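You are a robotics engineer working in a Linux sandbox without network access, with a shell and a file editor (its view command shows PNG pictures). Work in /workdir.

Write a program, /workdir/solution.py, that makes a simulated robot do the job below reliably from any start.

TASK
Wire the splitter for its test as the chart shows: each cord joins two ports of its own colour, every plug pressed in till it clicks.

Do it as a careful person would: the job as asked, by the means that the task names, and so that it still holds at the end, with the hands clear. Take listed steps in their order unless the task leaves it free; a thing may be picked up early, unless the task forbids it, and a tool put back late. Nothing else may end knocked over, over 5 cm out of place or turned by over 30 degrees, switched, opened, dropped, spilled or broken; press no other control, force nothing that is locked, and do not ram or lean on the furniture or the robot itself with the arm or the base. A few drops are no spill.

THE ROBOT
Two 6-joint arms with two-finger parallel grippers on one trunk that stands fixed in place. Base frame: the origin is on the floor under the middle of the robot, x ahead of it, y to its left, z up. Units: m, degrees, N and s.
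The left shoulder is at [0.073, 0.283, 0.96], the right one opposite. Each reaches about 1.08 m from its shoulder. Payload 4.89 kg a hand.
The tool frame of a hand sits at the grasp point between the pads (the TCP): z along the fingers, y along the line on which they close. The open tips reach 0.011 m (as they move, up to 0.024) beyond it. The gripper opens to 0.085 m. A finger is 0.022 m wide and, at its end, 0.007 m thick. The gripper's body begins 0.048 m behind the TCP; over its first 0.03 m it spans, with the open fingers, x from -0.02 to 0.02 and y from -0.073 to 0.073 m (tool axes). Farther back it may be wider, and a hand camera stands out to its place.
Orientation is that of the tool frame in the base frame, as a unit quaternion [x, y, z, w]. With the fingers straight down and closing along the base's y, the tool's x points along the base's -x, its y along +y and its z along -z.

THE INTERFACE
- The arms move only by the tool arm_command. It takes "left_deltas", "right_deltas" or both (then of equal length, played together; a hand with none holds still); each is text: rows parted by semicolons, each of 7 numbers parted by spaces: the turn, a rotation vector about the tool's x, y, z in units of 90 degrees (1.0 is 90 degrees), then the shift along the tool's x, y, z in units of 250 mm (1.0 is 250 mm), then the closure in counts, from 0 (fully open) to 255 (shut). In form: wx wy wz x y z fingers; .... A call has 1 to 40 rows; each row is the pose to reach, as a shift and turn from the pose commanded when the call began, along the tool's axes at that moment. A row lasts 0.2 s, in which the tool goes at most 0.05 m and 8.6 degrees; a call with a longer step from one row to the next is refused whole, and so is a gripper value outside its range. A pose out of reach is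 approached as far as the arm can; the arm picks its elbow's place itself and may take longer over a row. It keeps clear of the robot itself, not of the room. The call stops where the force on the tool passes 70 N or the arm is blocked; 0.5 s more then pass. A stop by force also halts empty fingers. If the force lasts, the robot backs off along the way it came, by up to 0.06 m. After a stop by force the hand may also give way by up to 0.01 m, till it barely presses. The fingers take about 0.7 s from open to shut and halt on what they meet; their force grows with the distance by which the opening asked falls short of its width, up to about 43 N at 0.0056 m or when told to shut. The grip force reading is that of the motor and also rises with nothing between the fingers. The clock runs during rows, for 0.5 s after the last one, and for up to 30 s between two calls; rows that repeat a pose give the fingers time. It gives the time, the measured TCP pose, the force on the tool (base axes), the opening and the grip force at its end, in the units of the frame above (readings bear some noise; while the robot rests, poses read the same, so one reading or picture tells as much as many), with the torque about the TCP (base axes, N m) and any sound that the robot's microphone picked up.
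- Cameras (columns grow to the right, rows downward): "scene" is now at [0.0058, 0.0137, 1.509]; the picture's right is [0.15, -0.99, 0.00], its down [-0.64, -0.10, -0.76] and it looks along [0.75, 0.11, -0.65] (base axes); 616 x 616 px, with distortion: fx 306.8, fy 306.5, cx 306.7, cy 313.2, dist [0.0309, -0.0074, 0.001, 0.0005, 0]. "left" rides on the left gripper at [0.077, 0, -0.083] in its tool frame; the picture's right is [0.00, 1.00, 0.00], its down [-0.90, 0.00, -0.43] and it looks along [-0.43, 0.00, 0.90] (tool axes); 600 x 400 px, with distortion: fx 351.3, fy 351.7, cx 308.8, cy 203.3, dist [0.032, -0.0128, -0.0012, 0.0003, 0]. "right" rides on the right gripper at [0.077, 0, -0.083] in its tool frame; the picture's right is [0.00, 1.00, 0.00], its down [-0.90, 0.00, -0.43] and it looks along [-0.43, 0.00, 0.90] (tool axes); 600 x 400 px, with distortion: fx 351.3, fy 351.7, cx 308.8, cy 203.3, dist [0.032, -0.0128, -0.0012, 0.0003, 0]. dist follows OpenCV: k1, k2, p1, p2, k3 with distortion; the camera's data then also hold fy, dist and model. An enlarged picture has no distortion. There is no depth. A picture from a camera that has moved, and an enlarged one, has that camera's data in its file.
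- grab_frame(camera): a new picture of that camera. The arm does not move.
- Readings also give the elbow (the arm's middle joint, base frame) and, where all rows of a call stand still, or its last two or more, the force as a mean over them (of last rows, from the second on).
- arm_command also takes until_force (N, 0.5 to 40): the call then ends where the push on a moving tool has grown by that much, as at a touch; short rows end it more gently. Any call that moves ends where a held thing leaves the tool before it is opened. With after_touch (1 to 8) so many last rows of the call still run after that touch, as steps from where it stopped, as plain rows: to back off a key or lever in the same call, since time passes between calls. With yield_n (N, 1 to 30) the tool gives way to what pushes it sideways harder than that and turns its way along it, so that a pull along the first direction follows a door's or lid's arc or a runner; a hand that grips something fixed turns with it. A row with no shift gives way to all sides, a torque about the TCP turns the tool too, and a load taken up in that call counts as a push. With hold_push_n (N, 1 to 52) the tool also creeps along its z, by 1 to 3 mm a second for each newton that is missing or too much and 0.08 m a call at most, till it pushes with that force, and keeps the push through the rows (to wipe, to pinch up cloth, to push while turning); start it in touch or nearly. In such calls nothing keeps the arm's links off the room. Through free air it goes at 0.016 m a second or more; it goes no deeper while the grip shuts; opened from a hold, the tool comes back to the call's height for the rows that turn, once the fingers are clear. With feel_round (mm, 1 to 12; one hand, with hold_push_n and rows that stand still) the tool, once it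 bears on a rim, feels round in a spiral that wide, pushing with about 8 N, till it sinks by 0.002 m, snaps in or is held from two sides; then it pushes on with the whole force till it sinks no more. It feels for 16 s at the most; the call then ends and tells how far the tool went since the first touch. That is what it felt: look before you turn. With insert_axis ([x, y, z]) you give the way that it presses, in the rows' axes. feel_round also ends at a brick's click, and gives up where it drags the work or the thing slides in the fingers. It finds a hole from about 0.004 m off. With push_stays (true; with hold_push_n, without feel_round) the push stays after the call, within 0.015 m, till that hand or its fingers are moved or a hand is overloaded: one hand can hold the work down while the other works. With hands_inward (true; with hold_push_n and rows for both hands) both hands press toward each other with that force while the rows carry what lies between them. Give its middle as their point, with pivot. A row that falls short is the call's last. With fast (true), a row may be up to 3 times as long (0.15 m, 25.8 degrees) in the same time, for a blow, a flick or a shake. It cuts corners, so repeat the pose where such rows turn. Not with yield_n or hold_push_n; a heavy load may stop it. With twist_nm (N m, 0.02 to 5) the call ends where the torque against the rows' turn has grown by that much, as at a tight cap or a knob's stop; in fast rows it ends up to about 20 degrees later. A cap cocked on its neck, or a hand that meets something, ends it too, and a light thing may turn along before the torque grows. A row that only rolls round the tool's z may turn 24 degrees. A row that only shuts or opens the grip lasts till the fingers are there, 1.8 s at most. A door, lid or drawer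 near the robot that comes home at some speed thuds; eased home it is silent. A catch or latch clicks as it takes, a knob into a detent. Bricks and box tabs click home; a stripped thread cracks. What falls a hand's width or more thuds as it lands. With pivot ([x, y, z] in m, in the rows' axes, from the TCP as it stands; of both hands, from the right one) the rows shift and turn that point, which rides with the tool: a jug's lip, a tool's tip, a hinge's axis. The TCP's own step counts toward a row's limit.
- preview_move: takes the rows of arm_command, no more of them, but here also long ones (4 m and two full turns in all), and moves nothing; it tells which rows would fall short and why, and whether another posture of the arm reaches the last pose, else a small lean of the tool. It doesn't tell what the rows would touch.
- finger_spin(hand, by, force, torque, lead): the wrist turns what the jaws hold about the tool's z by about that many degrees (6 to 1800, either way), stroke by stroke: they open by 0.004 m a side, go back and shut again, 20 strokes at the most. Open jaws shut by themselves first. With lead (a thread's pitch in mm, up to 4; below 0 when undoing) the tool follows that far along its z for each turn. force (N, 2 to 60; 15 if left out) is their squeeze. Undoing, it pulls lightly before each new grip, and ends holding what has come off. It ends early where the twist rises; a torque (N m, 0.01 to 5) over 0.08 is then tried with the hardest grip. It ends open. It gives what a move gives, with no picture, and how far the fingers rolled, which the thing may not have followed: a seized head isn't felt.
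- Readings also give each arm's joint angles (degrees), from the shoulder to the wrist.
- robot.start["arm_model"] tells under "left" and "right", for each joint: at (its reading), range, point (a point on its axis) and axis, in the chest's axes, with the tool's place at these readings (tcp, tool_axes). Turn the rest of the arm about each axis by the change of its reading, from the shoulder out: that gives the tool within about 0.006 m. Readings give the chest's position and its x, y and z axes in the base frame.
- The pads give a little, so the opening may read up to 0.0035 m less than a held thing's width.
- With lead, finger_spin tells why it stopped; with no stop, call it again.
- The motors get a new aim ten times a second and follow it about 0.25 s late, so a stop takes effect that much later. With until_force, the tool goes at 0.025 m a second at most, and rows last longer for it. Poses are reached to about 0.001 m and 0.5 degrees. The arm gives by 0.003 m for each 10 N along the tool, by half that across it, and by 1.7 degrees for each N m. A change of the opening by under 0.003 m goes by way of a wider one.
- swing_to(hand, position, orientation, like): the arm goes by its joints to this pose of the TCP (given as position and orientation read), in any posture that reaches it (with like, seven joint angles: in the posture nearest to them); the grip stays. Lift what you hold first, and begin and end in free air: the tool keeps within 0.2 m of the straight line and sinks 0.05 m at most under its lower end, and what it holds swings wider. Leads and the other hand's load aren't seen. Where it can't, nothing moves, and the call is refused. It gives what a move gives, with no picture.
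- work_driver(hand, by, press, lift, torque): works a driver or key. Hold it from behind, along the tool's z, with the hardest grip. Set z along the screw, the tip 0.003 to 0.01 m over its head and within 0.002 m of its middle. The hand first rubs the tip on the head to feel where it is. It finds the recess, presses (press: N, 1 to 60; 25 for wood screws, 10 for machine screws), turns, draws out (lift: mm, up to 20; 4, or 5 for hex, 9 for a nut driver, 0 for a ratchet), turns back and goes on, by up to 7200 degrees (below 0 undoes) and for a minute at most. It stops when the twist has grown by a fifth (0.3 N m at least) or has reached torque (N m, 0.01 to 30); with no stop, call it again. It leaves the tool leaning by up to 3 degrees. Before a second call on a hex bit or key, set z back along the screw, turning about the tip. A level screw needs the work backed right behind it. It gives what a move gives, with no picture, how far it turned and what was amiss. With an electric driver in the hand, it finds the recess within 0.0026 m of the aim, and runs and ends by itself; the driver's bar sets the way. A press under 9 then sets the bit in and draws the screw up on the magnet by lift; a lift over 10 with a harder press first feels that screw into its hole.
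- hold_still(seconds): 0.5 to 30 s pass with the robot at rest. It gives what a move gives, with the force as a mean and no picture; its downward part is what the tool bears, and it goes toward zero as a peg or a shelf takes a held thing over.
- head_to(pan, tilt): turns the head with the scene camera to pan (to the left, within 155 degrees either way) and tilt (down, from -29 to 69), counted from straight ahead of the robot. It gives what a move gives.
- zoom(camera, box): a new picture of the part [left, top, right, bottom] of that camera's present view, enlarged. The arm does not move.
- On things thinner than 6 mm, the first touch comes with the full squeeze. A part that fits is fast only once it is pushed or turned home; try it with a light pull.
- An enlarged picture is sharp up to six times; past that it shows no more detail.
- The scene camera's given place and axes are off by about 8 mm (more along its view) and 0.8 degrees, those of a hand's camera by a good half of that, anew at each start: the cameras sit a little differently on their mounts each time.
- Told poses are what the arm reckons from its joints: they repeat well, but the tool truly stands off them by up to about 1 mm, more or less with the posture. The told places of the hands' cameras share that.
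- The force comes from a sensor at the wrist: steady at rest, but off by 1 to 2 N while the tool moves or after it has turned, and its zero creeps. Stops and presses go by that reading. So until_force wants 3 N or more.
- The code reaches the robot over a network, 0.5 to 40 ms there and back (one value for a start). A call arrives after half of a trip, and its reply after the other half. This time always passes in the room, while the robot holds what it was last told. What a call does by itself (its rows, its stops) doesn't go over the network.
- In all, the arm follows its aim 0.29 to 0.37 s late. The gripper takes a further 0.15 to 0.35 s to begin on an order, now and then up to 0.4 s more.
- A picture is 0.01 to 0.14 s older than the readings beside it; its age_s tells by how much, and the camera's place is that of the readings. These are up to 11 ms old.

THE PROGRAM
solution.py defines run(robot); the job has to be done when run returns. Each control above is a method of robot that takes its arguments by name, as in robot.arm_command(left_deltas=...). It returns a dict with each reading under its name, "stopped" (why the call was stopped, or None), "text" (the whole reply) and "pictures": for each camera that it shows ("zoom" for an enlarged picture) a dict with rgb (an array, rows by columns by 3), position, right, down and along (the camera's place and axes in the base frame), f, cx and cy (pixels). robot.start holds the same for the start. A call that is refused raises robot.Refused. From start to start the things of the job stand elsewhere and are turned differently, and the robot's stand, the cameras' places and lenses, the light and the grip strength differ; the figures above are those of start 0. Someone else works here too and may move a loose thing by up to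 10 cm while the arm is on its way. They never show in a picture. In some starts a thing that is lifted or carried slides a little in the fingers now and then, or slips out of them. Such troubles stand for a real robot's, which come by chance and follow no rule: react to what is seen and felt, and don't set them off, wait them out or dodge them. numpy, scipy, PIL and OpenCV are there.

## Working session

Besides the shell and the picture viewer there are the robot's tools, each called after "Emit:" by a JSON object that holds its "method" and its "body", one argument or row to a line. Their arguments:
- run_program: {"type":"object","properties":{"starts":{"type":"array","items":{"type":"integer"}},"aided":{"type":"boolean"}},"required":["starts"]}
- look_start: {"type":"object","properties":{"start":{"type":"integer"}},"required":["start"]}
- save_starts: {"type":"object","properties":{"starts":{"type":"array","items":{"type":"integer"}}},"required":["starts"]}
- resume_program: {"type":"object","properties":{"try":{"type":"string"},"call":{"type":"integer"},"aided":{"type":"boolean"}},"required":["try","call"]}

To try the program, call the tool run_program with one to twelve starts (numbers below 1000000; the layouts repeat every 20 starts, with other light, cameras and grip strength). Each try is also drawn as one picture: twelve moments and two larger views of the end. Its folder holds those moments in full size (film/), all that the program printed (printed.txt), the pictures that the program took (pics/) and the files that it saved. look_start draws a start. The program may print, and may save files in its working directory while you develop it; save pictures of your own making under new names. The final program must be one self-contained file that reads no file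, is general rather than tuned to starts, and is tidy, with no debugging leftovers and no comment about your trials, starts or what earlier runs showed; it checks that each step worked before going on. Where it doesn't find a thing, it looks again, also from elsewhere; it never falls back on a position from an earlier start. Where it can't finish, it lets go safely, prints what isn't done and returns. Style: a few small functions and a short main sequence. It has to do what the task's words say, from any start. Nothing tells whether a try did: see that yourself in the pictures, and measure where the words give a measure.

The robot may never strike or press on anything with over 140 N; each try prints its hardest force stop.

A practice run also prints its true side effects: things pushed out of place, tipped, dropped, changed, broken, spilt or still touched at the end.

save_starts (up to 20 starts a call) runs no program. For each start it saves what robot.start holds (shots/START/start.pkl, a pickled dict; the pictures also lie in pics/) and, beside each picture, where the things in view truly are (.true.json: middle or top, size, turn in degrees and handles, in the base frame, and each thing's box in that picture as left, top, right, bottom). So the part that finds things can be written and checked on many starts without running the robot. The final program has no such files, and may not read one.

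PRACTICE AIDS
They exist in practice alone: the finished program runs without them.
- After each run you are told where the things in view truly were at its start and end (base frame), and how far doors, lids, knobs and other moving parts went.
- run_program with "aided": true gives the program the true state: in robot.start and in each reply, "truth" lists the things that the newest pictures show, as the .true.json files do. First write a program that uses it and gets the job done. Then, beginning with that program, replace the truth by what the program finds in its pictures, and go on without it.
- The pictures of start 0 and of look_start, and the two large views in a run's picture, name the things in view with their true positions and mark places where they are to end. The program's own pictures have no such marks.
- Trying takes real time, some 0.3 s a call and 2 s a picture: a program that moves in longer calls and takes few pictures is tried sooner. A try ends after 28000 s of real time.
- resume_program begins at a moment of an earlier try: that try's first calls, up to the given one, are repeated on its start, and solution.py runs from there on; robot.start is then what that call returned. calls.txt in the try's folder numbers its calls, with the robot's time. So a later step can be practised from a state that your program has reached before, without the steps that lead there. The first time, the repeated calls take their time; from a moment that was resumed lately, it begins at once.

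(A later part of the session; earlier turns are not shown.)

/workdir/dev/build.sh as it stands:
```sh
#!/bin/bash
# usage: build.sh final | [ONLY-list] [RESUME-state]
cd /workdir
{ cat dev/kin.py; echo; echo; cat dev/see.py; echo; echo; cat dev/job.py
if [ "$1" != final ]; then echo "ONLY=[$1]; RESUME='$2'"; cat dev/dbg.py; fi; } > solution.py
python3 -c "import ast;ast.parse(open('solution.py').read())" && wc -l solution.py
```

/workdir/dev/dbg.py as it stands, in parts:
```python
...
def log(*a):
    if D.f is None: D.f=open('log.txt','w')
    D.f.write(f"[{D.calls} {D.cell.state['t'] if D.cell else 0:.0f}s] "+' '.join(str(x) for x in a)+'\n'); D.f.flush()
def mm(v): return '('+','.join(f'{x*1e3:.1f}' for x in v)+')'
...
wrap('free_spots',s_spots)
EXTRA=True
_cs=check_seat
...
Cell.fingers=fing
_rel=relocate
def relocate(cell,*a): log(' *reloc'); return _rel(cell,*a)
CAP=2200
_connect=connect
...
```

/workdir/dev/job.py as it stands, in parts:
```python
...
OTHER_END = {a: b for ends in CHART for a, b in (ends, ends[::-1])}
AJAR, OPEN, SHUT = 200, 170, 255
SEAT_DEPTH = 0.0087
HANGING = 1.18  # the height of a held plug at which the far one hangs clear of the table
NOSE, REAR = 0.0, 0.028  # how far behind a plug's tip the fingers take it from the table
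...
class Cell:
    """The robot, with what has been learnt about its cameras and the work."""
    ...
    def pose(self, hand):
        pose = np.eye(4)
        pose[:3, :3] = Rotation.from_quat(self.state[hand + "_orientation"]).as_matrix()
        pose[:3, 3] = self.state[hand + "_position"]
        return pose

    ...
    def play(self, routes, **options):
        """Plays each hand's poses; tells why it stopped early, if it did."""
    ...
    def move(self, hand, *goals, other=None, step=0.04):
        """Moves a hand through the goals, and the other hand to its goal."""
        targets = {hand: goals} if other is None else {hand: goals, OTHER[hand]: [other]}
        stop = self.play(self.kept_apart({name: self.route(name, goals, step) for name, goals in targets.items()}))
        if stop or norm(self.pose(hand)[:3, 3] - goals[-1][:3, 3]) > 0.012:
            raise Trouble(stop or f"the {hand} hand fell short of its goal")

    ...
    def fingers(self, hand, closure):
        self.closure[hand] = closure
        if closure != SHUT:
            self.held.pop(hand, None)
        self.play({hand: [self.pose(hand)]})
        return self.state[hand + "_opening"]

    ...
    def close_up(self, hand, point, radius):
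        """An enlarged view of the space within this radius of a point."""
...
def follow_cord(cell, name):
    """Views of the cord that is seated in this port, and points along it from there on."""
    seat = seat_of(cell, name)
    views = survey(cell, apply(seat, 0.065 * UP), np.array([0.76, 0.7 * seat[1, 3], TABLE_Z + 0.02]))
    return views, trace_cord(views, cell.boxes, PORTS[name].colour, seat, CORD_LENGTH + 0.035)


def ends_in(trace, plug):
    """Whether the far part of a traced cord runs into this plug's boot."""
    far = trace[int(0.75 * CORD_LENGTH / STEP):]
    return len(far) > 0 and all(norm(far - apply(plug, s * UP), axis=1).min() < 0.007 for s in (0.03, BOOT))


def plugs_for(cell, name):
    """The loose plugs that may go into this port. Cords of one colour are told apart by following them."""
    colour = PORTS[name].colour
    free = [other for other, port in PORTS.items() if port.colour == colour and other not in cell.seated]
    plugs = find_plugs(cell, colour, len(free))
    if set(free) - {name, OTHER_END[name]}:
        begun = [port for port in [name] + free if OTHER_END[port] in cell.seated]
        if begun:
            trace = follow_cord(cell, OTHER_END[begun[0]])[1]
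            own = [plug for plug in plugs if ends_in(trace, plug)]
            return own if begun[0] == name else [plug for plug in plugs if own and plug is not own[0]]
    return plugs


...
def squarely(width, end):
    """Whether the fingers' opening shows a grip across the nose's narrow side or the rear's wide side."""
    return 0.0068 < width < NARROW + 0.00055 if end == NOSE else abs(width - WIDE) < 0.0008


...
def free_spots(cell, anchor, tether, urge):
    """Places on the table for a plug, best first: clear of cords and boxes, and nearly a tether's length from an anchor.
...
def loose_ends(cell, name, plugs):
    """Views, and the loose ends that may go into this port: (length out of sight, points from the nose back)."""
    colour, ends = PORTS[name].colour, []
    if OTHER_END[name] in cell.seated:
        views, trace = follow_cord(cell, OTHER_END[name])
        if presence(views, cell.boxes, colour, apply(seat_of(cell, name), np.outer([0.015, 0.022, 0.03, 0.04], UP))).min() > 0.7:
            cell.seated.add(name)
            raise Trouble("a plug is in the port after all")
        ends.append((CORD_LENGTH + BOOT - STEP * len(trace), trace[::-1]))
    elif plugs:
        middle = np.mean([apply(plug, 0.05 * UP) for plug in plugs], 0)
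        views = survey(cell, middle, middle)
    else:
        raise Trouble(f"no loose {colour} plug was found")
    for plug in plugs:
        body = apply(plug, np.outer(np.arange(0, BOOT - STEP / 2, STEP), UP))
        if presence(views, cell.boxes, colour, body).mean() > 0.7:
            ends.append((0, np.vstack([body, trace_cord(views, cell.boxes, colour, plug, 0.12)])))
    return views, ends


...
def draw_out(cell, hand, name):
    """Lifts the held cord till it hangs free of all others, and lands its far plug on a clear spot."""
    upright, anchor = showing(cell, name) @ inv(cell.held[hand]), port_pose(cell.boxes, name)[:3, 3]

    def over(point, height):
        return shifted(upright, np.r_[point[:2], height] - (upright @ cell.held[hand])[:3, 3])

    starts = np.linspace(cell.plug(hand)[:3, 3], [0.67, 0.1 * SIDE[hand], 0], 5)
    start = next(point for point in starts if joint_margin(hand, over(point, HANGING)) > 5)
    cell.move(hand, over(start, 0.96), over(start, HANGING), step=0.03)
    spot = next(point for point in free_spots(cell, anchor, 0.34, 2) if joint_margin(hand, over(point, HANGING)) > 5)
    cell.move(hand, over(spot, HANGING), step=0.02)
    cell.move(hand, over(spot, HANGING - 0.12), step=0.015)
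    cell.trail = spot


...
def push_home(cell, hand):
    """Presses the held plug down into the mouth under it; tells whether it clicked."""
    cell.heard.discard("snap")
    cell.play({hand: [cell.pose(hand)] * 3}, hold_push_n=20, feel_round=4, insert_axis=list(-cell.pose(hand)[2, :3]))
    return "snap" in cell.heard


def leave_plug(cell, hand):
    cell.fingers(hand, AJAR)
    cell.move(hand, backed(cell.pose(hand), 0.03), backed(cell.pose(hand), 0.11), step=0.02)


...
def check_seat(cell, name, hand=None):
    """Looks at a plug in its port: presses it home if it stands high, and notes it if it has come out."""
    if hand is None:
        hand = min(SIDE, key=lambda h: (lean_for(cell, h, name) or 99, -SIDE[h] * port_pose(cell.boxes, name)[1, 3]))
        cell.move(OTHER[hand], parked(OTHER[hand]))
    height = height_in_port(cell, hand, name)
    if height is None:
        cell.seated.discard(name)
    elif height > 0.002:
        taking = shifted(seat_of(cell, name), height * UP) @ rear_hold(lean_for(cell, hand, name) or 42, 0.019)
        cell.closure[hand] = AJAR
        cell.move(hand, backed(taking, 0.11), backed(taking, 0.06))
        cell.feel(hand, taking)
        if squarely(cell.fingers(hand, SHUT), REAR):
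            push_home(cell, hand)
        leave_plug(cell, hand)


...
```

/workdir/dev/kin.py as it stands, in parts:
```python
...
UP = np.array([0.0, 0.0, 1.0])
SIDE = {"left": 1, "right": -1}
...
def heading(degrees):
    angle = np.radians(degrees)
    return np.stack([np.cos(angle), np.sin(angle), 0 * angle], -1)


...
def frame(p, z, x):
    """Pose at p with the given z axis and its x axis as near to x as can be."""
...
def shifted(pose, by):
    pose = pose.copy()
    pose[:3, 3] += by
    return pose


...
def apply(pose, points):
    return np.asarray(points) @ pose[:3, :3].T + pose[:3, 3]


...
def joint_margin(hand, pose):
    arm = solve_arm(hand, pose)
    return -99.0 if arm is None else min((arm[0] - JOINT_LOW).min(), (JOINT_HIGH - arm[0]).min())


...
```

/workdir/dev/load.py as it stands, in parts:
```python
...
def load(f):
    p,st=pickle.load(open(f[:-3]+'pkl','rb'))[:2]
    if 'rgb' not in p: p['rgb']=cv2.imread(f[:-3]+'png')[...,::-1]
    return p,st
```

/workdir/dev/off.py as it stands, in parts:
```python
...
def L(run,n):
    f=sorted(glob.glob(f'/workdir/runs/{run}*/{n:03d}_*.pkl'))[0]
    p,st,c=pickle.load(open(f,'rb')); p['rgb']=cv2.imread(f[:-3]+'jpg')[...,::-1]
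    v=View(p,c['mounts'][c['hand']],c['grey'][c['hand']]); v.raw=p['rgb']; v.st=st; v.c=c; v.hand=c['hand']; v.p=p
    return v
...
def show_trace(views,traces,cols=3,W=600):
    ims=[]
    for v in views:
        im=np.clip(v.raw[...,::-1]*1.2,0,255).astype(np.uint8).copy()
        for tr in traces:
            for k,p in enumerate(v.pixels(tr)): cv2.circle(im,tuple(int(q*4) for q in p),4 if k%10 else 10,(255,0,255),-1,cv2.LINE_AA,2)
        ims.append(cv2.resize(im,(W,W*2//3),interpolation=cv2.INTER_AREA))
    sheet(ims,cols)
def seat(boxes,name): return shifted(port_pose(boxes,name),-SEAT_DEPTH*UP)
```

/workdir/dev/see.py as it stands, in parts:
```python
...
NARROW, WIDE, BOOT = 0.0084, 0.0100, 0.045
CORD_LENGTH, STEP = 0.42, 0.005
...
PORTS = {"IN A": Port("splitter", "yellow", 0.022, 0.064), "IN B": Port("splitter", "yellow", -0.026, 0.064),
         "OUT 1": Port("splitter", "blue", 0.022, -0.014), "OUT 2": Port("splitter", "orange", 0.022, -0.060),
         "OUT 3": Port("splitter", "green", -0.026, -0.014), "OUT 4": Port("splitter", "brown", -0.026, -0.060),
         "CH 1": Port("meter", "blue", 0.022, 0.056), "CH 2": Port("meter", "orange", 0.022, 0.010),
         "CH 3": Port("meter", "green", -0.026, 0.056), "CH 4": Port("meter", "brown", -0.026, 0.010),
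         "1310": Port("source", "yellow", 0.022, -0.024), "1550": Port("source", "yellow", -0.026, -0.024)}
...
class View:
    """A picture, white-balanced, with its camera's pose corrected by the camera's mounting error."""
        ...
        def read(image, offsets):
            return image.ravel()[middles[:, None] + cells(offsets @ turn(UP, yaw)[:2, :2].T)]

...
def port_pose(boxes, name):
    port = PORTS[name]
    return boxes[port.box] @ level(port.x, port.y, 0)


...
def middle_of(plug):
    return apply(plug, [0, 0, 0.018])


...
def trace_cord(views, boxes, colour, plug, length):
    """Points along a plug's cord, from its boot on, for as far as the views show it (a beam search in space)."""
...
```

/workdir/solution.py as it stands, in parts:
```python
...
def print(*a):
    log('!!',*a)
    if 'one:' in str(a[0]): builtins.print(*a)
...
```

View /tmp/m.png

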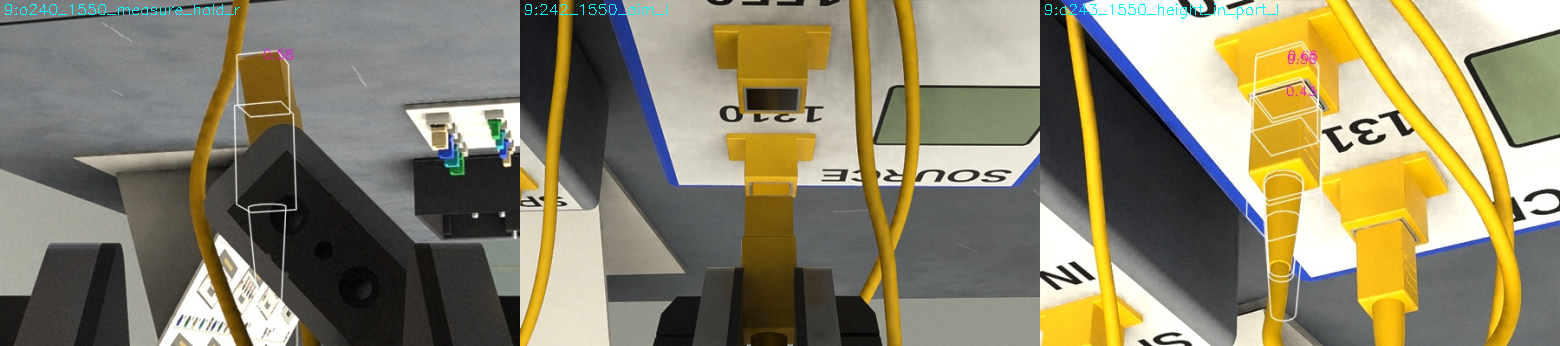

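```bash
cd /workdir; { cat dev/kin.py; echo; cat dev/see.py; echo; cat dev/job.py; cat <<'E'

import pickle
def run(robot):
    st=pickle.load(open('/workdir/runs/019_start9/state_711.pkl','rb'))
    first=pickle.load(open('/workdir/runs/019_start9/first.pkl','rb'))
    class R: pass
    now=robot.start
    print(now['text'][:900])
    r=R(); r.start=first
    cell=Cell(r); cell.__dict__.update(st); cell.robot=robot; cell.state=now; cell.closure={'left':SHUT,'right':OPEN}
    def truth(tag):
        p=robot.grab_frame(camera='left')
        print(tag, np.round(cell.pose('left')[:3,3],4), cell.state['left_force'], cell.state['left_opening'], [t for t in p['truth'] if 'yellow' in str(t).lower() and 'plug' in str(t).lower()].__str__()[:900])
        z=cell.close_up('left', port_pose(cell.boxes,'1550')[:3,3],0.02)
    truth('after push')
    cell.play({'left':[cell.pose('left')]*5}, hold_push_n=20, insert_axis=list(-cell.pose('left')[2,:3]), feel_round=1)
    print(cell.state['text'][:500], cell.state.get('heard'))
    truth('after second push')
    cell.fingers('left',AJAR); truth('opened')
    cell.move('left',shifted(cell.pose('left'),0.004*UP))
    cell.fingers('left',SHUT); truth('regripped')
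    print(push_home(cell,'left'), cell.state['text'][:500])
    truth('after third push')
    leave_plug(cell,'left'); truth('left')
E
} > solution.py; python3 -c "import ast;ast.parse(open('solution.py').read())"
```

```text
(no output)
```

Emit:
{"method": "resume_program", "body": {
  "try": "019_start9",
  "call": 707,
  "aided": true
}}

```text
start 9: the program ran to its end; ended at 1282 s after 19 calls; force stops 0; side effects: none; picture: runs/020_start9/film.png
truly, at the start (base frame, m): yellow test cord middle [0.708, 0.171, 0.743]; yellow test plug middle [0.634, 0.065, 0.745], turned 15.0 degrees; yellow test plug middle [0.666, 0.052, 0.745], turned -94.0 degrees; yellow test cord middle [0.736, 0.177, 0.743]; yellow test plug middle [0.709, 0.053, 0.745], turned 125.0 degrees; yellow test plug middle [0.744, 0.049, 0.745], turned 60.0 degrees; blue test cord middle [0.799, -0.141, 0.742]; blue test plug middle [0.782, -0.014, 0.745], turned 131.0 degrees; blue test plug middle [0.817, -0.013, 0.745], turned 87.0 degrees; orange test cord middle [0.62, -0.268, 0.742]; orange test plug middle [0.632, -0.14, 0.745], turned 72.0 degrees; orange test plug middle [0.667, -0.149, 0.745], turned 68.0 degrees; green test cord middle [0.76, -0.146, 0.743]; green test plug middle [0.686, -0.055, 0.745], turned 17.0 degrees; green test plug middle [0.708, -0.019, 0.745], turned 118.0 degrees; brown test cord middle [0.791, 0.19, 0.742]
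truly, at the end (base frame, m): yellow test cord middle [0.798, 0.144, 0.78]; yellow test plug middle [0.691, -0.021, 0.744], turned 153.0 degrees; yellow test plug middle [0.848, 0.184, 0.813], turned 87.0 degrees; yellow test cord middle [0.851, 0.164, 0.8]; yellow test plug middle [0.896, 0.182, 0.813], turned -93.0 degrees; yellow test plug middle [0.915, 0.095, 0.813], turned 91.0 degrees; blue test cord middle [0.882, -0.061, 0.81]; blue test plug middle [0.916, 0.017, 0.813], turned -89.0 degrees; orange test cord middle [0.89, -0.104, 0.81]; orange test plug middle [0.917, -0.029, 0.813], turned 91.0 degrees; green test cord middle [0.836, -0.065, 0.796]; green test plug middle [0.868, 0.016, 0.813], turned 91.0 degrees; brown test cord middle [0.892, -0.051, 0.824]; brown test plug middle [0.869, -0.03, 0.813], turned -90.0 degrees; laser source middle [0.875, 0.207, 0.764], turned -93.0 degrees; splitter cassette middle [0.894, 0.031, 0.764], turned -89.0 degrees
tilt': 0, 'foot_top_z': [0.791, 0.836]}]
regripped [0.8311 0.185  0.8298] [0.2, -0.4, -0.6] 0.0101 [{'name': 'yellow test plug', 'centre': [0.691, -0.021, 0.744], 'size': [0.01, 0.008, 0.045], 'yaw': 153.0, 'tilt': 90, 'foot_top_z': [0.74, 0.748]}, {'name': 'yellow test plug', 'centre': [0.847, 0.184, 0.815], 'size': [0.01, 0.008, 0.045], 'yaw': 87.0, 'tilt': 5, 'foot_top_z': [0.792, 0.838]}, {'name': 'yellow test plug', 'centre': [0.896, 0.182, 0.813], 'size': [0.01, 0.008, 0.045], 'yaw': -93.0, 'tilt': 0, 'foot_top_z': [0.791, 0.836]}, {'name': 'yellow test plug', 'centre': [0.915, 0.095, 0.813], 'size': [0.01, 0.008, 0.045], 'yaw': 91.0, 'tilt': 0, 'foot_top_z': [0.791, 0.836]}]
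False t: 1278.3
left_position: [0.8311, 0.1866, 0.8268]
left_orientation: [0.01, 0.915, -0.03, 0.403]
left_force: [-0.2, -0.7, 0.8]
left_mean force: [-0.18, -0.7, 7.92]
left_torque: [0.1, -0.05, 0.07]
left_opening: 0.0101
left_grasp_force: 42.3
left_joint angles: [8.0, 49.6, 0.0, 95.1, 192.4, 92.3, 5.7]
left_elbow: [0.3791, 0.3681, 1.236]
right_position: [0.5505, -0.4004, 0.9973]
right_orientation: [0.0, 1.0, 0.001, 0.001]
right_force: [0.5, -1.8, 0.1]
right_mean force: [0.67, -1.85, 0.16]
right_torqu
after third push [0.8311 0.1866 0.8268] [-0.2, -0.7, 0.8] 0.0101 [{'name': 'yellow test plug', 'centre': [0.691, -0.021, 0.744], 'size': [0.01, 0.008, 0.045], 'yaw': 153.0, 'tilt': 90, 'foot_top_z': [0.74, 0.748]}, {'name': 'yellow test plug', 'centre': [0.847, 0.185, 0.813], 'size': [0.01, 0.008, 0.045], 'yaw': 87.0, 'tilt': 5, 'foot_top_z': [0.79, 0.836]}, {'name': 'yellow test plug', 'centre': [0.896, 0.182, 0.813], 'size': [0.01, 0.008, 0.045], 'yaw': -93.0, 'tilt': 0, 'foot_top_z': [0.791, 0.836]}, {'name': 'yellow test plug', 'centre': [0.915, 0.095, 0.813], 'size': [0.01, 0.008, 0.045], 'yaw': 91.0, 'tilt': 0, 'foot_top_z': [0.791, 0.836]}]
left [0.7504 0.1936 0.9002] [-0.2, -0.6, -1.4] 0.0187 [{'name': 'yellow test plug', 'centre': [0.691, -0.021, 0.744], 'size': [0.01, 0.008, 0.045], 'yaw': 153.0, 'tilt': 90, 'foot_top_z': [0.74, 0.748]}, {'name': 'yellow test plug', 'centre': [0.848, 0.184, 0.813], 'size': [0.01, 0.008, 0.045], 'yaw': 87.0, 'tilt': 2, 'foot_top_z': [0.791, 0.836]}, {'name': 'yellow test plug', 'centre': [0.896, 0.182, 0.813], 'size': [0.01, 0.008, 0.045], 'yaw': -93.0, 'tilt': 0, 'foot_top_z': [0.791, 0.836]}, {'name': 'yellow test plug', 'centre': [0.915, 0.095, 0.813], 'size': [0.01, 0.008, 0.045], 'yaw': 91.0, 'tilt': 0, 'foot_top_z': [0.791, 0.836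]}]
```

```bash
cd /workdir; cut -c1-420 runs/020_start9/printed.txt | grep -v -E "^(right_|left_joint|left_elbow|chest|head|left_orient|left joints)" | sed -e "s/{'name': 'yellow test plug', 'centre': \[0.691[^}]*}, //" | cut -c1-330
```

```text
t: 1241.6
left_position: [0.8319, 0.1852, 0.8301]
left_force: [-0.4, 0.0, 1.5]
left_mean force: [-0.01, 0.09, 7.55]
left_torque: [0.11, -0.05, 0.04]
left_opening: 0.0101
left_grasp_force: 42.8
the left tool went since the first touch: [-0.0014, -0.0003, -0.0062]
after push [0.8319 0.1852 0.8301] [-0.4, 0.0, 1.5] 0.0101 [{'name': 'yellow test plug', 'centre': [0.844, 0.184, 0.815], 'size': [0.01, 0.008, 0.045], 'yaw': 88.0, 'tilt': 13, 'foot_top_z': [0.792, 0.838]}, {'name': 'yellow test plug', 'centre': [0.896, 0.182, 0.813], 's
t: 1259.0
left_position: [0.8317, 0.1851, 0.8298]
left_force: [1.9, 1.5, 6.2]
left_mean force: [-0.02, 0.08, 6.99]
left_torque: [0.14, -0.2, 0.02]
left_opening: 0.0101
left_grasp_force: 42.8
after second push [0.8317 0.1851 0.8298] [1.9, 1.5, 6.2] 0.0101 [{'name': 'yellow test plug', 'centre': [0.844, 0.184, 0.815], 'size': [0.01, 0.008, 0.045], 'yaw': 88.0, 'tilt': 13, 'foot_top_z': [0.792, 0.838]}, {'name': 'yellow test plug', 'centre': [0.896, 0.182, 0.81
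opened [0.8318 0.1851 0.8298] [-0.2, -0.5, -1.0] 0.0187 [{'name': 'yellow test plug', 'centre': [0.847, 0.184, 0.815], 'size': [0.01, 0.008, 0.045], 'yaw': 87.0, 'tilt': 5, 'foot_top_z': [0.792, 0.838]}, {'name': 'yellow test plug', 'centre': [0.896, 0.182, 0.813], 'size
regripped [0.8311 0.185  0.8298] [0.2, -0.4, -0.6] 0.0101 [{'name': 'yellow test plug', 'centre': [0.847, 0.184, 0.815], 'size': [0.01, 0.008, 0.045], 'yaw': 87.0, 'tilt': 5, 'foot_top_z': [0.792, 0.838]}, {'name': 'yellow test plug', 'centre': [0.896, 0.182, 0.813], 'si
False t: 1278.3
left_position: [0.8311, 0.1866, 0.8268]
left_force: [-0.2, -0.7, 0.8]
left_mean force: [-0.18, -0.7, 7.92]
left_torque: [0.1, -0.05, 0.07]
left_opening: 0.0101
left_grasp_force: 42.3
after third push [0.8311 0.1866 0.8268] [-0.2, -0.7, 0.8] 0.0101 [{'name': 'yellow test plug', 'centre': [0.847, 0.185, 0.813], 'size': [0.01, 0.008, 0.045], 'yaw': 87.0, 'tilt': 5, 'foot_top_z': [0.79, 0.836]}, {'name': 'yellow test plug', 'centre': [0.896, 0.182, 0.813
left [0.7504 0.1936 0.9002] [-0.2, -0.6, -1.4] 0.0187 [{'name': 'yellow test plug', 'centre': [0.848, 0.184, 0.813], 'size': [0.01, 0.008, 0.045], 'yaw': 87.0, 'tilt': 2, 'foot_top_z': [0.791, 0.836]}, {'name': 'yellow test plug', 'centre': [0.896, 0.182, 0.813], 'size':
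```

```bash
cd /workdir
python3 - <<'E'
import re
p='/workdir/dev/job.py'; s=open(p).read()
def rep(a,b,n=1):
    global s
    assert s.count(a)==n,(a,s.count(a)); s=s.replace(a,b)
rep("AJAR, OPEN, SHUT = 200, 170, 255","OPEN, AJAR, SLACK, SHUT = 170, 200, 215, 255")
rep('''    return views, trace_cord(views, cell.boxes, PORTS[name].colour, seat, CORD_LENGTH + 0.035)
''','''    return views, trace_cord(views, cell.boxes, PORTS[name].colour, seat, CORD_LENGTH + 0.08)
''')
rep('''def ends_in(trace, plug):
    """Whether the far part of a traced cord runs into this plug's boot."""
    far = trace[int(0.75 * CORD_LENGTH / STEP):]
    return len(far) > 0 and all(norm(far - apply(plug, s * UP), axis=1).min() < 0.007 for s in (0.03, BOOT))
''','''def far_plug(trace, plugs):
    """The first of these plugs into whose boot the far part of a traced cord runs, or None."""
    for k in range(int(0.75 * CORD_LENGTH / STEP), len(trace) - 3):
        for plug in plugs:
            if (norm(trace[[k, k + 3]] - apply(plug, np.outer([BOOT, BOOT - 3 * STEP], UP)), axis=1) < 0.0075).all():
                return plug
    return None
''')
rep('''            trace = follow_cord(cell, OTHER_END[begun[0]])[1]
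            own = [plug for plug in plugs if ends_in(trace, plug)]
            return own if begun[0] == name else [plug for plug in plugs if own and plug is not own[0]]
''','''            own = far_plug(follow_cord(cell, OTHER_END[begun[0]])[1], plugs)
            return [plug for plug in plugs if own is not None and (plug is own) == (begun[0] == name)]
''')
rep('''        ends.append((CORD_LENGTH + BOOT - STEP * len(trace), trace[::-1]))
''','''        trace = trace[:int((CORD_LENGTH + 0.035) / STEP)]
        ends.append((CORD_LENGTH + BOOT - STEP * len(trace), trace[::-1]))
''')
rep('''    starts = np.linspace(cell.plug(hand)[:3, 3], [0.67, 0.1 * SIDE[hand], 0], 5)
    start = next(point for point in starts if joint_margin(hand, over(point, HANGING)) > 5)
    cell.move(hand, over(start, 0.96), over(start, HANGING), step=0.03)
    spot = next(point for point in free_spots(cell, anchor, 0.34, 2) if joint_margin(hand, over(point, HANGING)) > 5)
''','''    def first_in_reach(points):
        return next((point for point in points if joint_margin(hand, over(point, HANGING)) > 5), points[-1])

    start = first_in_reach(np.linspace(cell.plug(hand)[:3, 3], [0.67, 0.1 * SIDE[hand], 0], 5))
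    cell.move(hand, over(start, 0.96), over(start, HANGING), step=0.03)
    spot = first_in_reach(free_spots(cell, anchor, 0.325, 2))
''')
rep('''def leave_plug(cell, hand):
    cell.fingers(hand, AJAR)
''','''def press_and_leave(cell, hand):
    """Grips a plug that stands in its port anew, so that it is straight, presses it to the bottom and lets go."""
    if squarely(cell.fingers(hand, SHUT), REAR):
        cell.play({hand: [shifted(cell.pose(hand), -depth * UP) for depth in np.arange(1, 15) / 1000]}, until_force=15)
    cell.fingers(hand, AJAR)
''')
rep('''            cell.seated.add(name)
            leave_plug(cell, hand)
''','''            cell.seated.add(name)
            cell.fingers(hand, SLACK)
            press_and_leave(cell, hand)
''')
rep('''        if squarely(cell.fingers(hand, SHUT), REAR):
            push_home(cell, hand)
        leave_plug(cell, hand)
''','''        press_and_leave(cell, hand)
''')
open(p,'w').write(s)
p='/workdir/dev/dbg.py'; s=open(p).read()
rep("EXTRA=True","EXTRA=False")
rep("CAP=2200","CAP=3300")
rep("_rel=relocate\n",'''_play=Cell.play
def play(self,routes,**o):
    if o.get('until_force')!=15: return _play(self,routes,**o)
    h=list(routes)[0]; a=self.pose(h); r=_play(self,routes,**o); d=self.pose(h)[:3,3]-a[:3,3]
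    log(f' *p{-d[2]*1e3:.1f}' if d[2]<-.0025 or not r else '  press',*([] if d[2]<-.0025 else [mm(d),self.state[h+'_force']])); return r
Cell.play=play
_rel=relocate
''')
open(p,'w').write(s)
E
grep -n "leave_plug\|ends_in" dev/*.py | grep -v "_v[0-9]"; cat dev/dry.py | head -70
```

```text
exec(open('/workdir/dev/off.py').read())
import collections
rng=np.random.default_rng(int(sys.argv[1])); N=int(sys.argv[2])
ROWS=[0]
def play(self,routes,**o):
    for h,r in routes.items():
        if 'until_force' not in o and 'feel_round' not in o:
            cl=min(clearance(self,h,p) for p in r)
            if cl<0.001 and cl<clearance(self,h,self.pose(h))-0.002: BAD.append(f'clear {cl*1e3:.0f} in '+sys._getframe(2).f_code.co_name)
        if min(joint_margin(h,p) for p in r)<-1: BAD.append('joint in '+sys._getframe(2).f_code.co_name)
        put(self,h,r[-1])
    ROWS[0]+=max(map(len,routes.values()))+2.5; self.heard.add('snap')
Cell.play=play
def fingers(self,hand,closure):
    self.closure[hand]=closure
    if closure!=SHUT: self.held.pop(hand,None); return .018
    P=self.plug(OTHER[hand]) if OTHER[hand] in self.held else TRUE[0]
    return NARROW if abs(self.pose(hand)[:3,1]@P[:3,0])>.64 else WIDE
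Cell.fingers=fingers
Cell.view=lambda *a:None
study_plug=lambda c,h,col,p,v:TRUE[0]
clutter=lambda *a:0
v0=View(pickle.load(open('/workdir/shots/3/start.pkl','rb'))['pictures']['scene'],grey=table_grey(pickle.load(open('/workdir/shots/3/start.pkl','rb'))['pictures']['scene']))
Cell.head_view=lambda *a:v0
measure_hold=lambda c,h,col:c.plug(h)
aim=lambda *a:True
track_box=lambda *a:True
check_seat=lambda *a:None
def relocate(*a): raise Trouble('reloc')
_ph=plan_handover
def plan_handover(c,g,hold,end,name):
    r=_ph(c,g,hold,end,name); P=r[1]; INFO.append(f'{"N" if end==NOSE else "R"} z{P[2,3]:.2f} rise{np.degrees(np.arcsin(P[2,2])):.0f} down{-P[2,0]:.2f}'); return r
res=collections.Counter()
for k in range(N):
    c=fake(f'015_start{rng.integers(4)}',16); BAD=[]; INFO=[]; ROWS[0]=0
    dy=rng.uniform(-.05,.05); c.boxes={b:shifted(T,[0,dy,0]) for b,T in c.boxes.items()}
    order=list(itertools.chain(*CHART)); i=rng.integers(12); name=order[i]; c.seated=set(order[:i])
    c.places={n:port_pose(c.boxes,n)[:3,3] for n in c.seated}
    while True:
        m=np.array([rng.uniform(.63,.81),rng.uniform(-.17,.17) if i%2==0 else rng.uniform(-.32,.32),.745])
        if i%2==0 or norm(m-c.places[OTHER_END[name]])<.33: break
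    yaw=rng.uniform(-180,180) if i%2 else rng.choice([-90,90])+rng.uniform(-30,30)
    plug=frame(m-.018*heading(yaw),heading(yaw),np.cross(UP,heading(yaw))); roll=rng.uniform(0,180) if i%2 else 0
    TRUE=[swung(plug,plug[:3,3],plug[:3,2],roll)]; c.awkward=[]; c.held={}
    plugs_for=lambda c,n:[plug]
    for h in SIDE: put(c,h,lookouts(SIDE[h])[0])
    t=time.time()
    try: connect(c,name); out='ok'
    except Trouble as e: out=str(e)
    if i%2==0: INFO.append(mm(c.trail[:2]) if out=='ok' else '')
    res[out]+=1
    if out!='ok' or BAD or len(sys.argv)>3: print(name,m[:2].round(2),f'yaw{yaw:.0f} roll{roll:.0f}',out,set(BAD) or '',INFO,f'{ROWS[0]*.2:.0f}s cpu{time.time()-t:.1f}')
print(res)
```

```bash
cd /workdir; cat > dev/t_id.py <<'E'
exec(open('/workdir/dev/off.py').read())
import re
for d in sorted(glob.glob(f'/workdir/runs/{sys.argv[1]}*')):
    run=d.split('/')[-1]; name=None; plugs=None; pend=None
    for l in open(d+'/log.txt'):
        if '=====' in l: name=l.split('===== ')[1].split(' real')[0]; plugs=None
        if ' plugs ' in l and name in('IN A','1310','1550','IN B'):
            plugs=[]
            for x,y,z,yaw in re.findall(r"\(([-\d.]+),([-\d.]+),([-\d.]+)\)(-?\d+)",l):
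                a=heading(float(yaw)); plugs.append(frame(np.array([float(x),float(y),float(z)])/1e3-.018*a,a,np.cross(UP,a)))
        if ' survey ' in l and plugs is not None and pend is None and name=='IN A':
            a,b=map(int,l.split()[-2:]); V=[L(run+'/..//'+run,n) if 0 else L(run+'/',n) if 0 else None for n in ()]
            V=[]
            for n in range(a,b+1):
                f=sorted(glob.glob(f'{d}/{n:03d}_*.pkl'))[0]
                p,st,c=pickle.load(open(f,'rb')); p['rgb']=cv2.imread(f[:-3]+'jpg')[...,::-1]
                v=View(p,c['mounts'][c['hand']],c['grey'][c['hand']]); v.raw=p['rgb']; V.append(v)
            tr=trace_cord(V,c['boxes'],'yellow',seat(c['boxes'],'1310'),.5)
            own=far_plug(tr,plugs)
            info=[(int(norm(tr-apply(p,BOOT*UP),axis=1).argmin()*5),round(norm(tr-apply(p,BOOT*UP),axis=1).min()*1e3,1)) for p in plugs]
            pend=(len(tr)*5,None if own is None else mm(middle_of(own)),info)
        if ' ours ' in l and pend:
            print(run,pend,'| was',l.split('ours')[1].strip()); pend=None; plugs=None
E
python3 dev/t_id.py 019; python3 dev/dry.py 1 16
```

```text
019_start0 (470, '(704.1,146.2,745.0)', [(415, np.float64(4.1)), (355, np.float64(66.7)), (340, np.float64(22.3))]) | was ['(704.1,146.2,745.0)']
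019_start0 (470, '(704.1,146.2,745.0)', [(415, np.float64(4.4)), (360, np.float64(67.8)), (340, np.float64(23.6))]) | was ['(704.1,146.2,745.0)']
019_start0 (470, '(704.1,144.7,745.0)', [(420, np.float64(4.1)), (350, np.float64(70.0)), (340, np.float64(23.4))]) | was ['(704.1,144.7,745.0)']
019_start14 (470, '(708.0,247.1,745.0)', [(455, np.float64(283.9)), (455, np.float64(259.0)), (415, np.float64(2.6))]) | was ['(708.0,247.1,745.0)']
019_start15 (470, '(647.9,288.8,745.0)', [(420, np.float64(1.3)), (400, np.float64(130.9)), (410, np.float64(141.1))]) | was ['(647.9,288.8,745.0)']
019_start17 (475, None, [(470, np.float64(87.6)), (425, np.float64(19.5)), (470, np.float64(123.2))]) | was []
019_start17 (470, '(719.5,6.5,745.0)', [(420, np.float64(1.9)), (455, np.float64(97.3)), (460, np.float64(126.7))]) | was ['(719.5,6.5,745.0)']
019_start19 (475, '(698.8,268.8,745.0)', [(390, np.float64(275.5)), (340, np.float64(280.1)), (425, np.float64(4.0))]) | was ['(698.8,268.8,745.0)']
019_start2 (470, '(683.2,5.4,745.0)', [(420, np.float64(1.7)), (375, np.float64(156.5)), (215, np.float64(132.1))]) | was ['(683.2,5.4,745.0)']
019_start4 (500, '(703.5,232.5,745.0)', [(480, np.float64(222.4)), (475, np.float64(132.3)), (415, np.float64(2.3))]) | was ['(703.5,232.5,745.0)']
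019_start9 (505, None, [(500, np.float64(34.7)), (500, np.float64(12.1)), (425, np.float64(49.7))]) | was []
019_start9 (505, None, [(410, np.float64(15.1)), (335, np.float64(38.0)), (500, np.float64(4.7))]) | was []
019_start9 (505, '(673.3,203.7,745.0)', [(435, np.float64(57.2)), (500, np.float64(21.0)), (415, np.float64(3.8))]) | was ['(673.3,203.7,745.0)']
Counter({'ok': 16})
```

```bash
cd /workdir; awk '/===== IN A/,/===== CH 1/' runs/019_start9/log.txt | grep -E "=====|plugs|survey|trace|laid|\*|ours" | cut -c1-200; cat > /tmp/a.py <<'E'
exec(open('/workdir/dev/off.py').read())
import re
L_=[l for l in open('/workdir/runs/019_start9/log.txt') if ' survey ' in l]
a,b=map(int,L_[2].split()[-2:]); V=[L('019_start9',n) for n in range(a,b+1)]
tr=trace_cord(V,V[0].c['boxes'],'yellow',seat(V[0].c['boxes'],'1310'),.56)
print(a,b,len(tr)*5); print((tr[::6]*1e3).round())
show_trace([V[k] for k in (0,1,3,4,6,8)],[tr],3,600)
E
python3 /tmp/a.py
```

```text
[74 124s] ===== IN A real 195
[80 130s]  plugs 32 ['(674.7,144.1,745.0)24', '(700.3,172.2,745.0)18', '(793.5,190.5,745.0)0']
[101 160s]  survey 033 041
[101 160s]   trace 455 (784.0,199.5,752.5)
[101 160s]  ours []
[101 160s]  *reloc
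[122 189s]  survey 042 050
[122 189s]   trace 455 (778.2,189.7,742.7)
[125 206s]  *w10.1
[131 216s]  laid (661.7,71.5) ('IN A', 0.0019999999999999567)
[131 216s] ===== IN A real 301
[134 221s]  plugs 53 ['(676.0,71.0,745.0)30', '(686.7,141.1,745.0)24', '(665.3,90.0,745.0)-132']
[155 253s]  survey 054 062
[155 253s]   trace 455 (671.3,67.0,751.9)
[155 253s]  ours []
[155 253s]  *reloc
[176 282s]  survey 063 071
[176 282s]   trace 455 (666.9,65.0,745.2)
[179 299s]  *w4.3
[185 309s]  laid (692.4,207.2) ('IN A', 0.03199999999999996)
[185 309s] ===== IN A real 433
[188 315s]  plugs 74 ['(681.0,150.4,745.0)6', '(635.8,218.4,745.0)78', '(673.3,203.7,745.0)18']
[209 346s]  survey 075 083
[209 346s]   trace 455 (662.3,196.3,748.2)
[209 346s]  ours ['(673.3,203.7,745.0)']
[244 414s] ===== CH 1 real 601
54 62 560
[[898. 183. 838.]
 [897. 207. 838.]
 [889. 228. 819.]
 [869. 247. 807.]
 [845. 262. 797.]
 [819. 269. 785.]
 [792. 268. 773.]
 [778. 254. 751.]
 [777. 227. 741.]
 [771. 198. 744.]
 [760. 171. 748.]
 [748. 143. 751.]
 [734. 118. 759.]
 [717.  95. 763.]
 [692.  80. 761.]
 [667.  64. 764.]
 [643.  49. 757.]
 [646.  69. 744.]
 [664.  93. 749.]]
```

View /tmp/m.png

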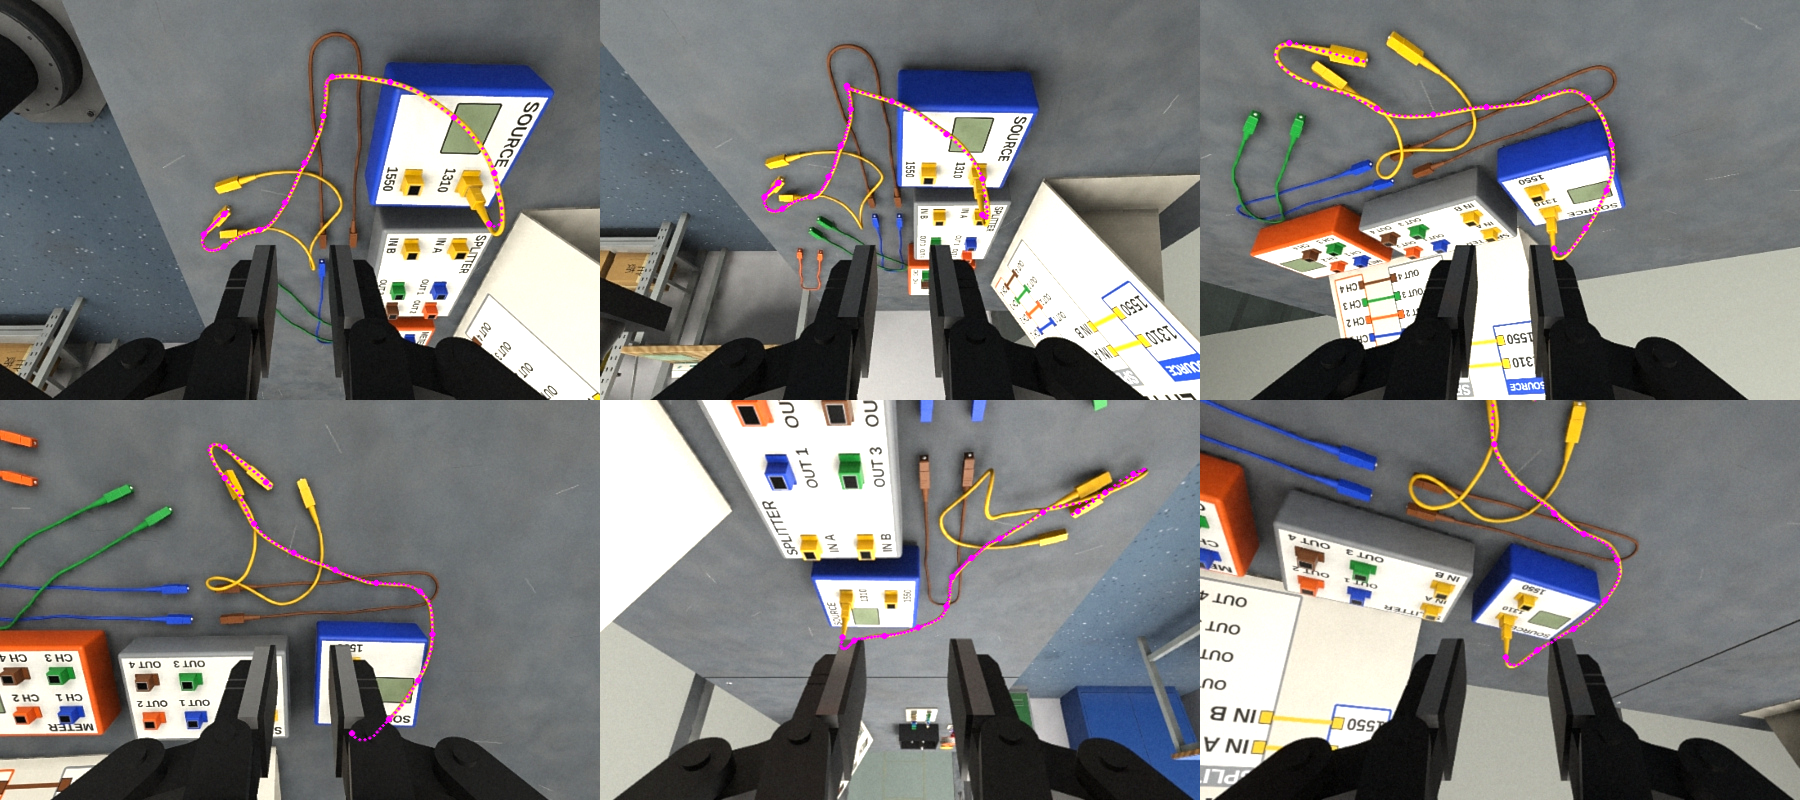

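```bash
cd /workdir
python3 - <<'E'
p='/workdir/dev/job.py'; s=open(p).read()
def rep(a,b,n=1):
    global s
    assert s.count(a)==n,(a,s.count(a)); s=s.replace(a,b)
rep("seat, CORD_LENGTH + 0.08)","seat, CORD_LENGTH + 0.035)")
rep('''        trace = trace[:int((CORD_LENGTH + 0.035) / STEP)]
''','')
rep('''    """The first of these plugs into whose boot the far part of a traced cord runs, or None."""
    for k in range(int(0.75 * CORD_LENGTH / STEP), len(trace) - 3):
''','''    """The plug into whose boot a traced cord runs, or None. A trace of the wrong length has changed cords on its way."""
    for k in range(int((CORD_LENGTH - 0.03) / STEP), len(trace) - 3):
''')
open(p,'w').write(s)
E
sed -i "s/'1310'),.5)/'1310'),.455)/" dev/t_id.py; python3 dev/t_id.py 019 | sed 's/np.float64//g' | cut -c1-170; dev/build.sh
```

```text
019_start0 (460, '(704.1,146.2,745.0)', [(415, (4.1)), (355, (66.7)), (340, (22.3))]) | was ['(704.1,146.2,745.0)']
019_start0 (460, '(704.1,146.2,745.0)', [(415, (4.7)), (360, (67.8)), (340, (23.6))]) | was ['(704.1,146.2,745.0)']
019_start0 (460, '(704.1,144.7,745.0)', [(420, (4.1)), (350, (70.0)), (340, (23.4))]) | was ['(704.1,144.7,745.0)']
019_start14 (460, '(708.0,247.1,745.0)', [(455, (286.7)), (455, (261.9)), (415, (2.6))]) | was ['(708.0,247.1,745.0)']
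019_start15 (460, '(647.9,288.8,745.0)', [(415, (1.3)), (395, (131.2)), (410, (141.3))]) | was ['(647.9,288.8,745.0)']
019_start17 (460, None, [(455, (101.9)), (425, (19.5)), (455, (137.4))]) | was []
019_start17 (460, '(719.5,6.5,745.0)', [(420, (1.9)), (455, (102.8)), (455, (132.3))]) | was ['(719.5,6.5,745.0)']
019_start19 (460, '(698.8,268.8,745.0)', [(395, (275.9)), (325, (279.5)), (415, (1.4))]) | was ['(698.8,268.8,745.0)']
019_start2 (460, '(683.2,5.4,745.0)', [(420, (1.7)), (375, (156.5)), (215, (132.1))]) | was ['(683.2,5.4,745.0)']
019_start4 (460, '(703.5,232.5,745.0)', [(455, (238.3)), (455, (147.2)), (415, (2.3))]) | was ['(703.5,232.5,745.0)']
019_start9 (460, None, [(455, (87.0)), (455, (54.2)), (435, (36.0))]) | was []
019_start9 (460, None, [(415, (12.9)), (335, (38.0)), (455, (18.5))]) | was []
019_start9 (460, '(673.3,203.7,745.0)', [(425, (58.4)), (455, (51.5)), (410, (4.1))]) | was ['(673.3,203.7,745.0)']
1597 solution.py
```

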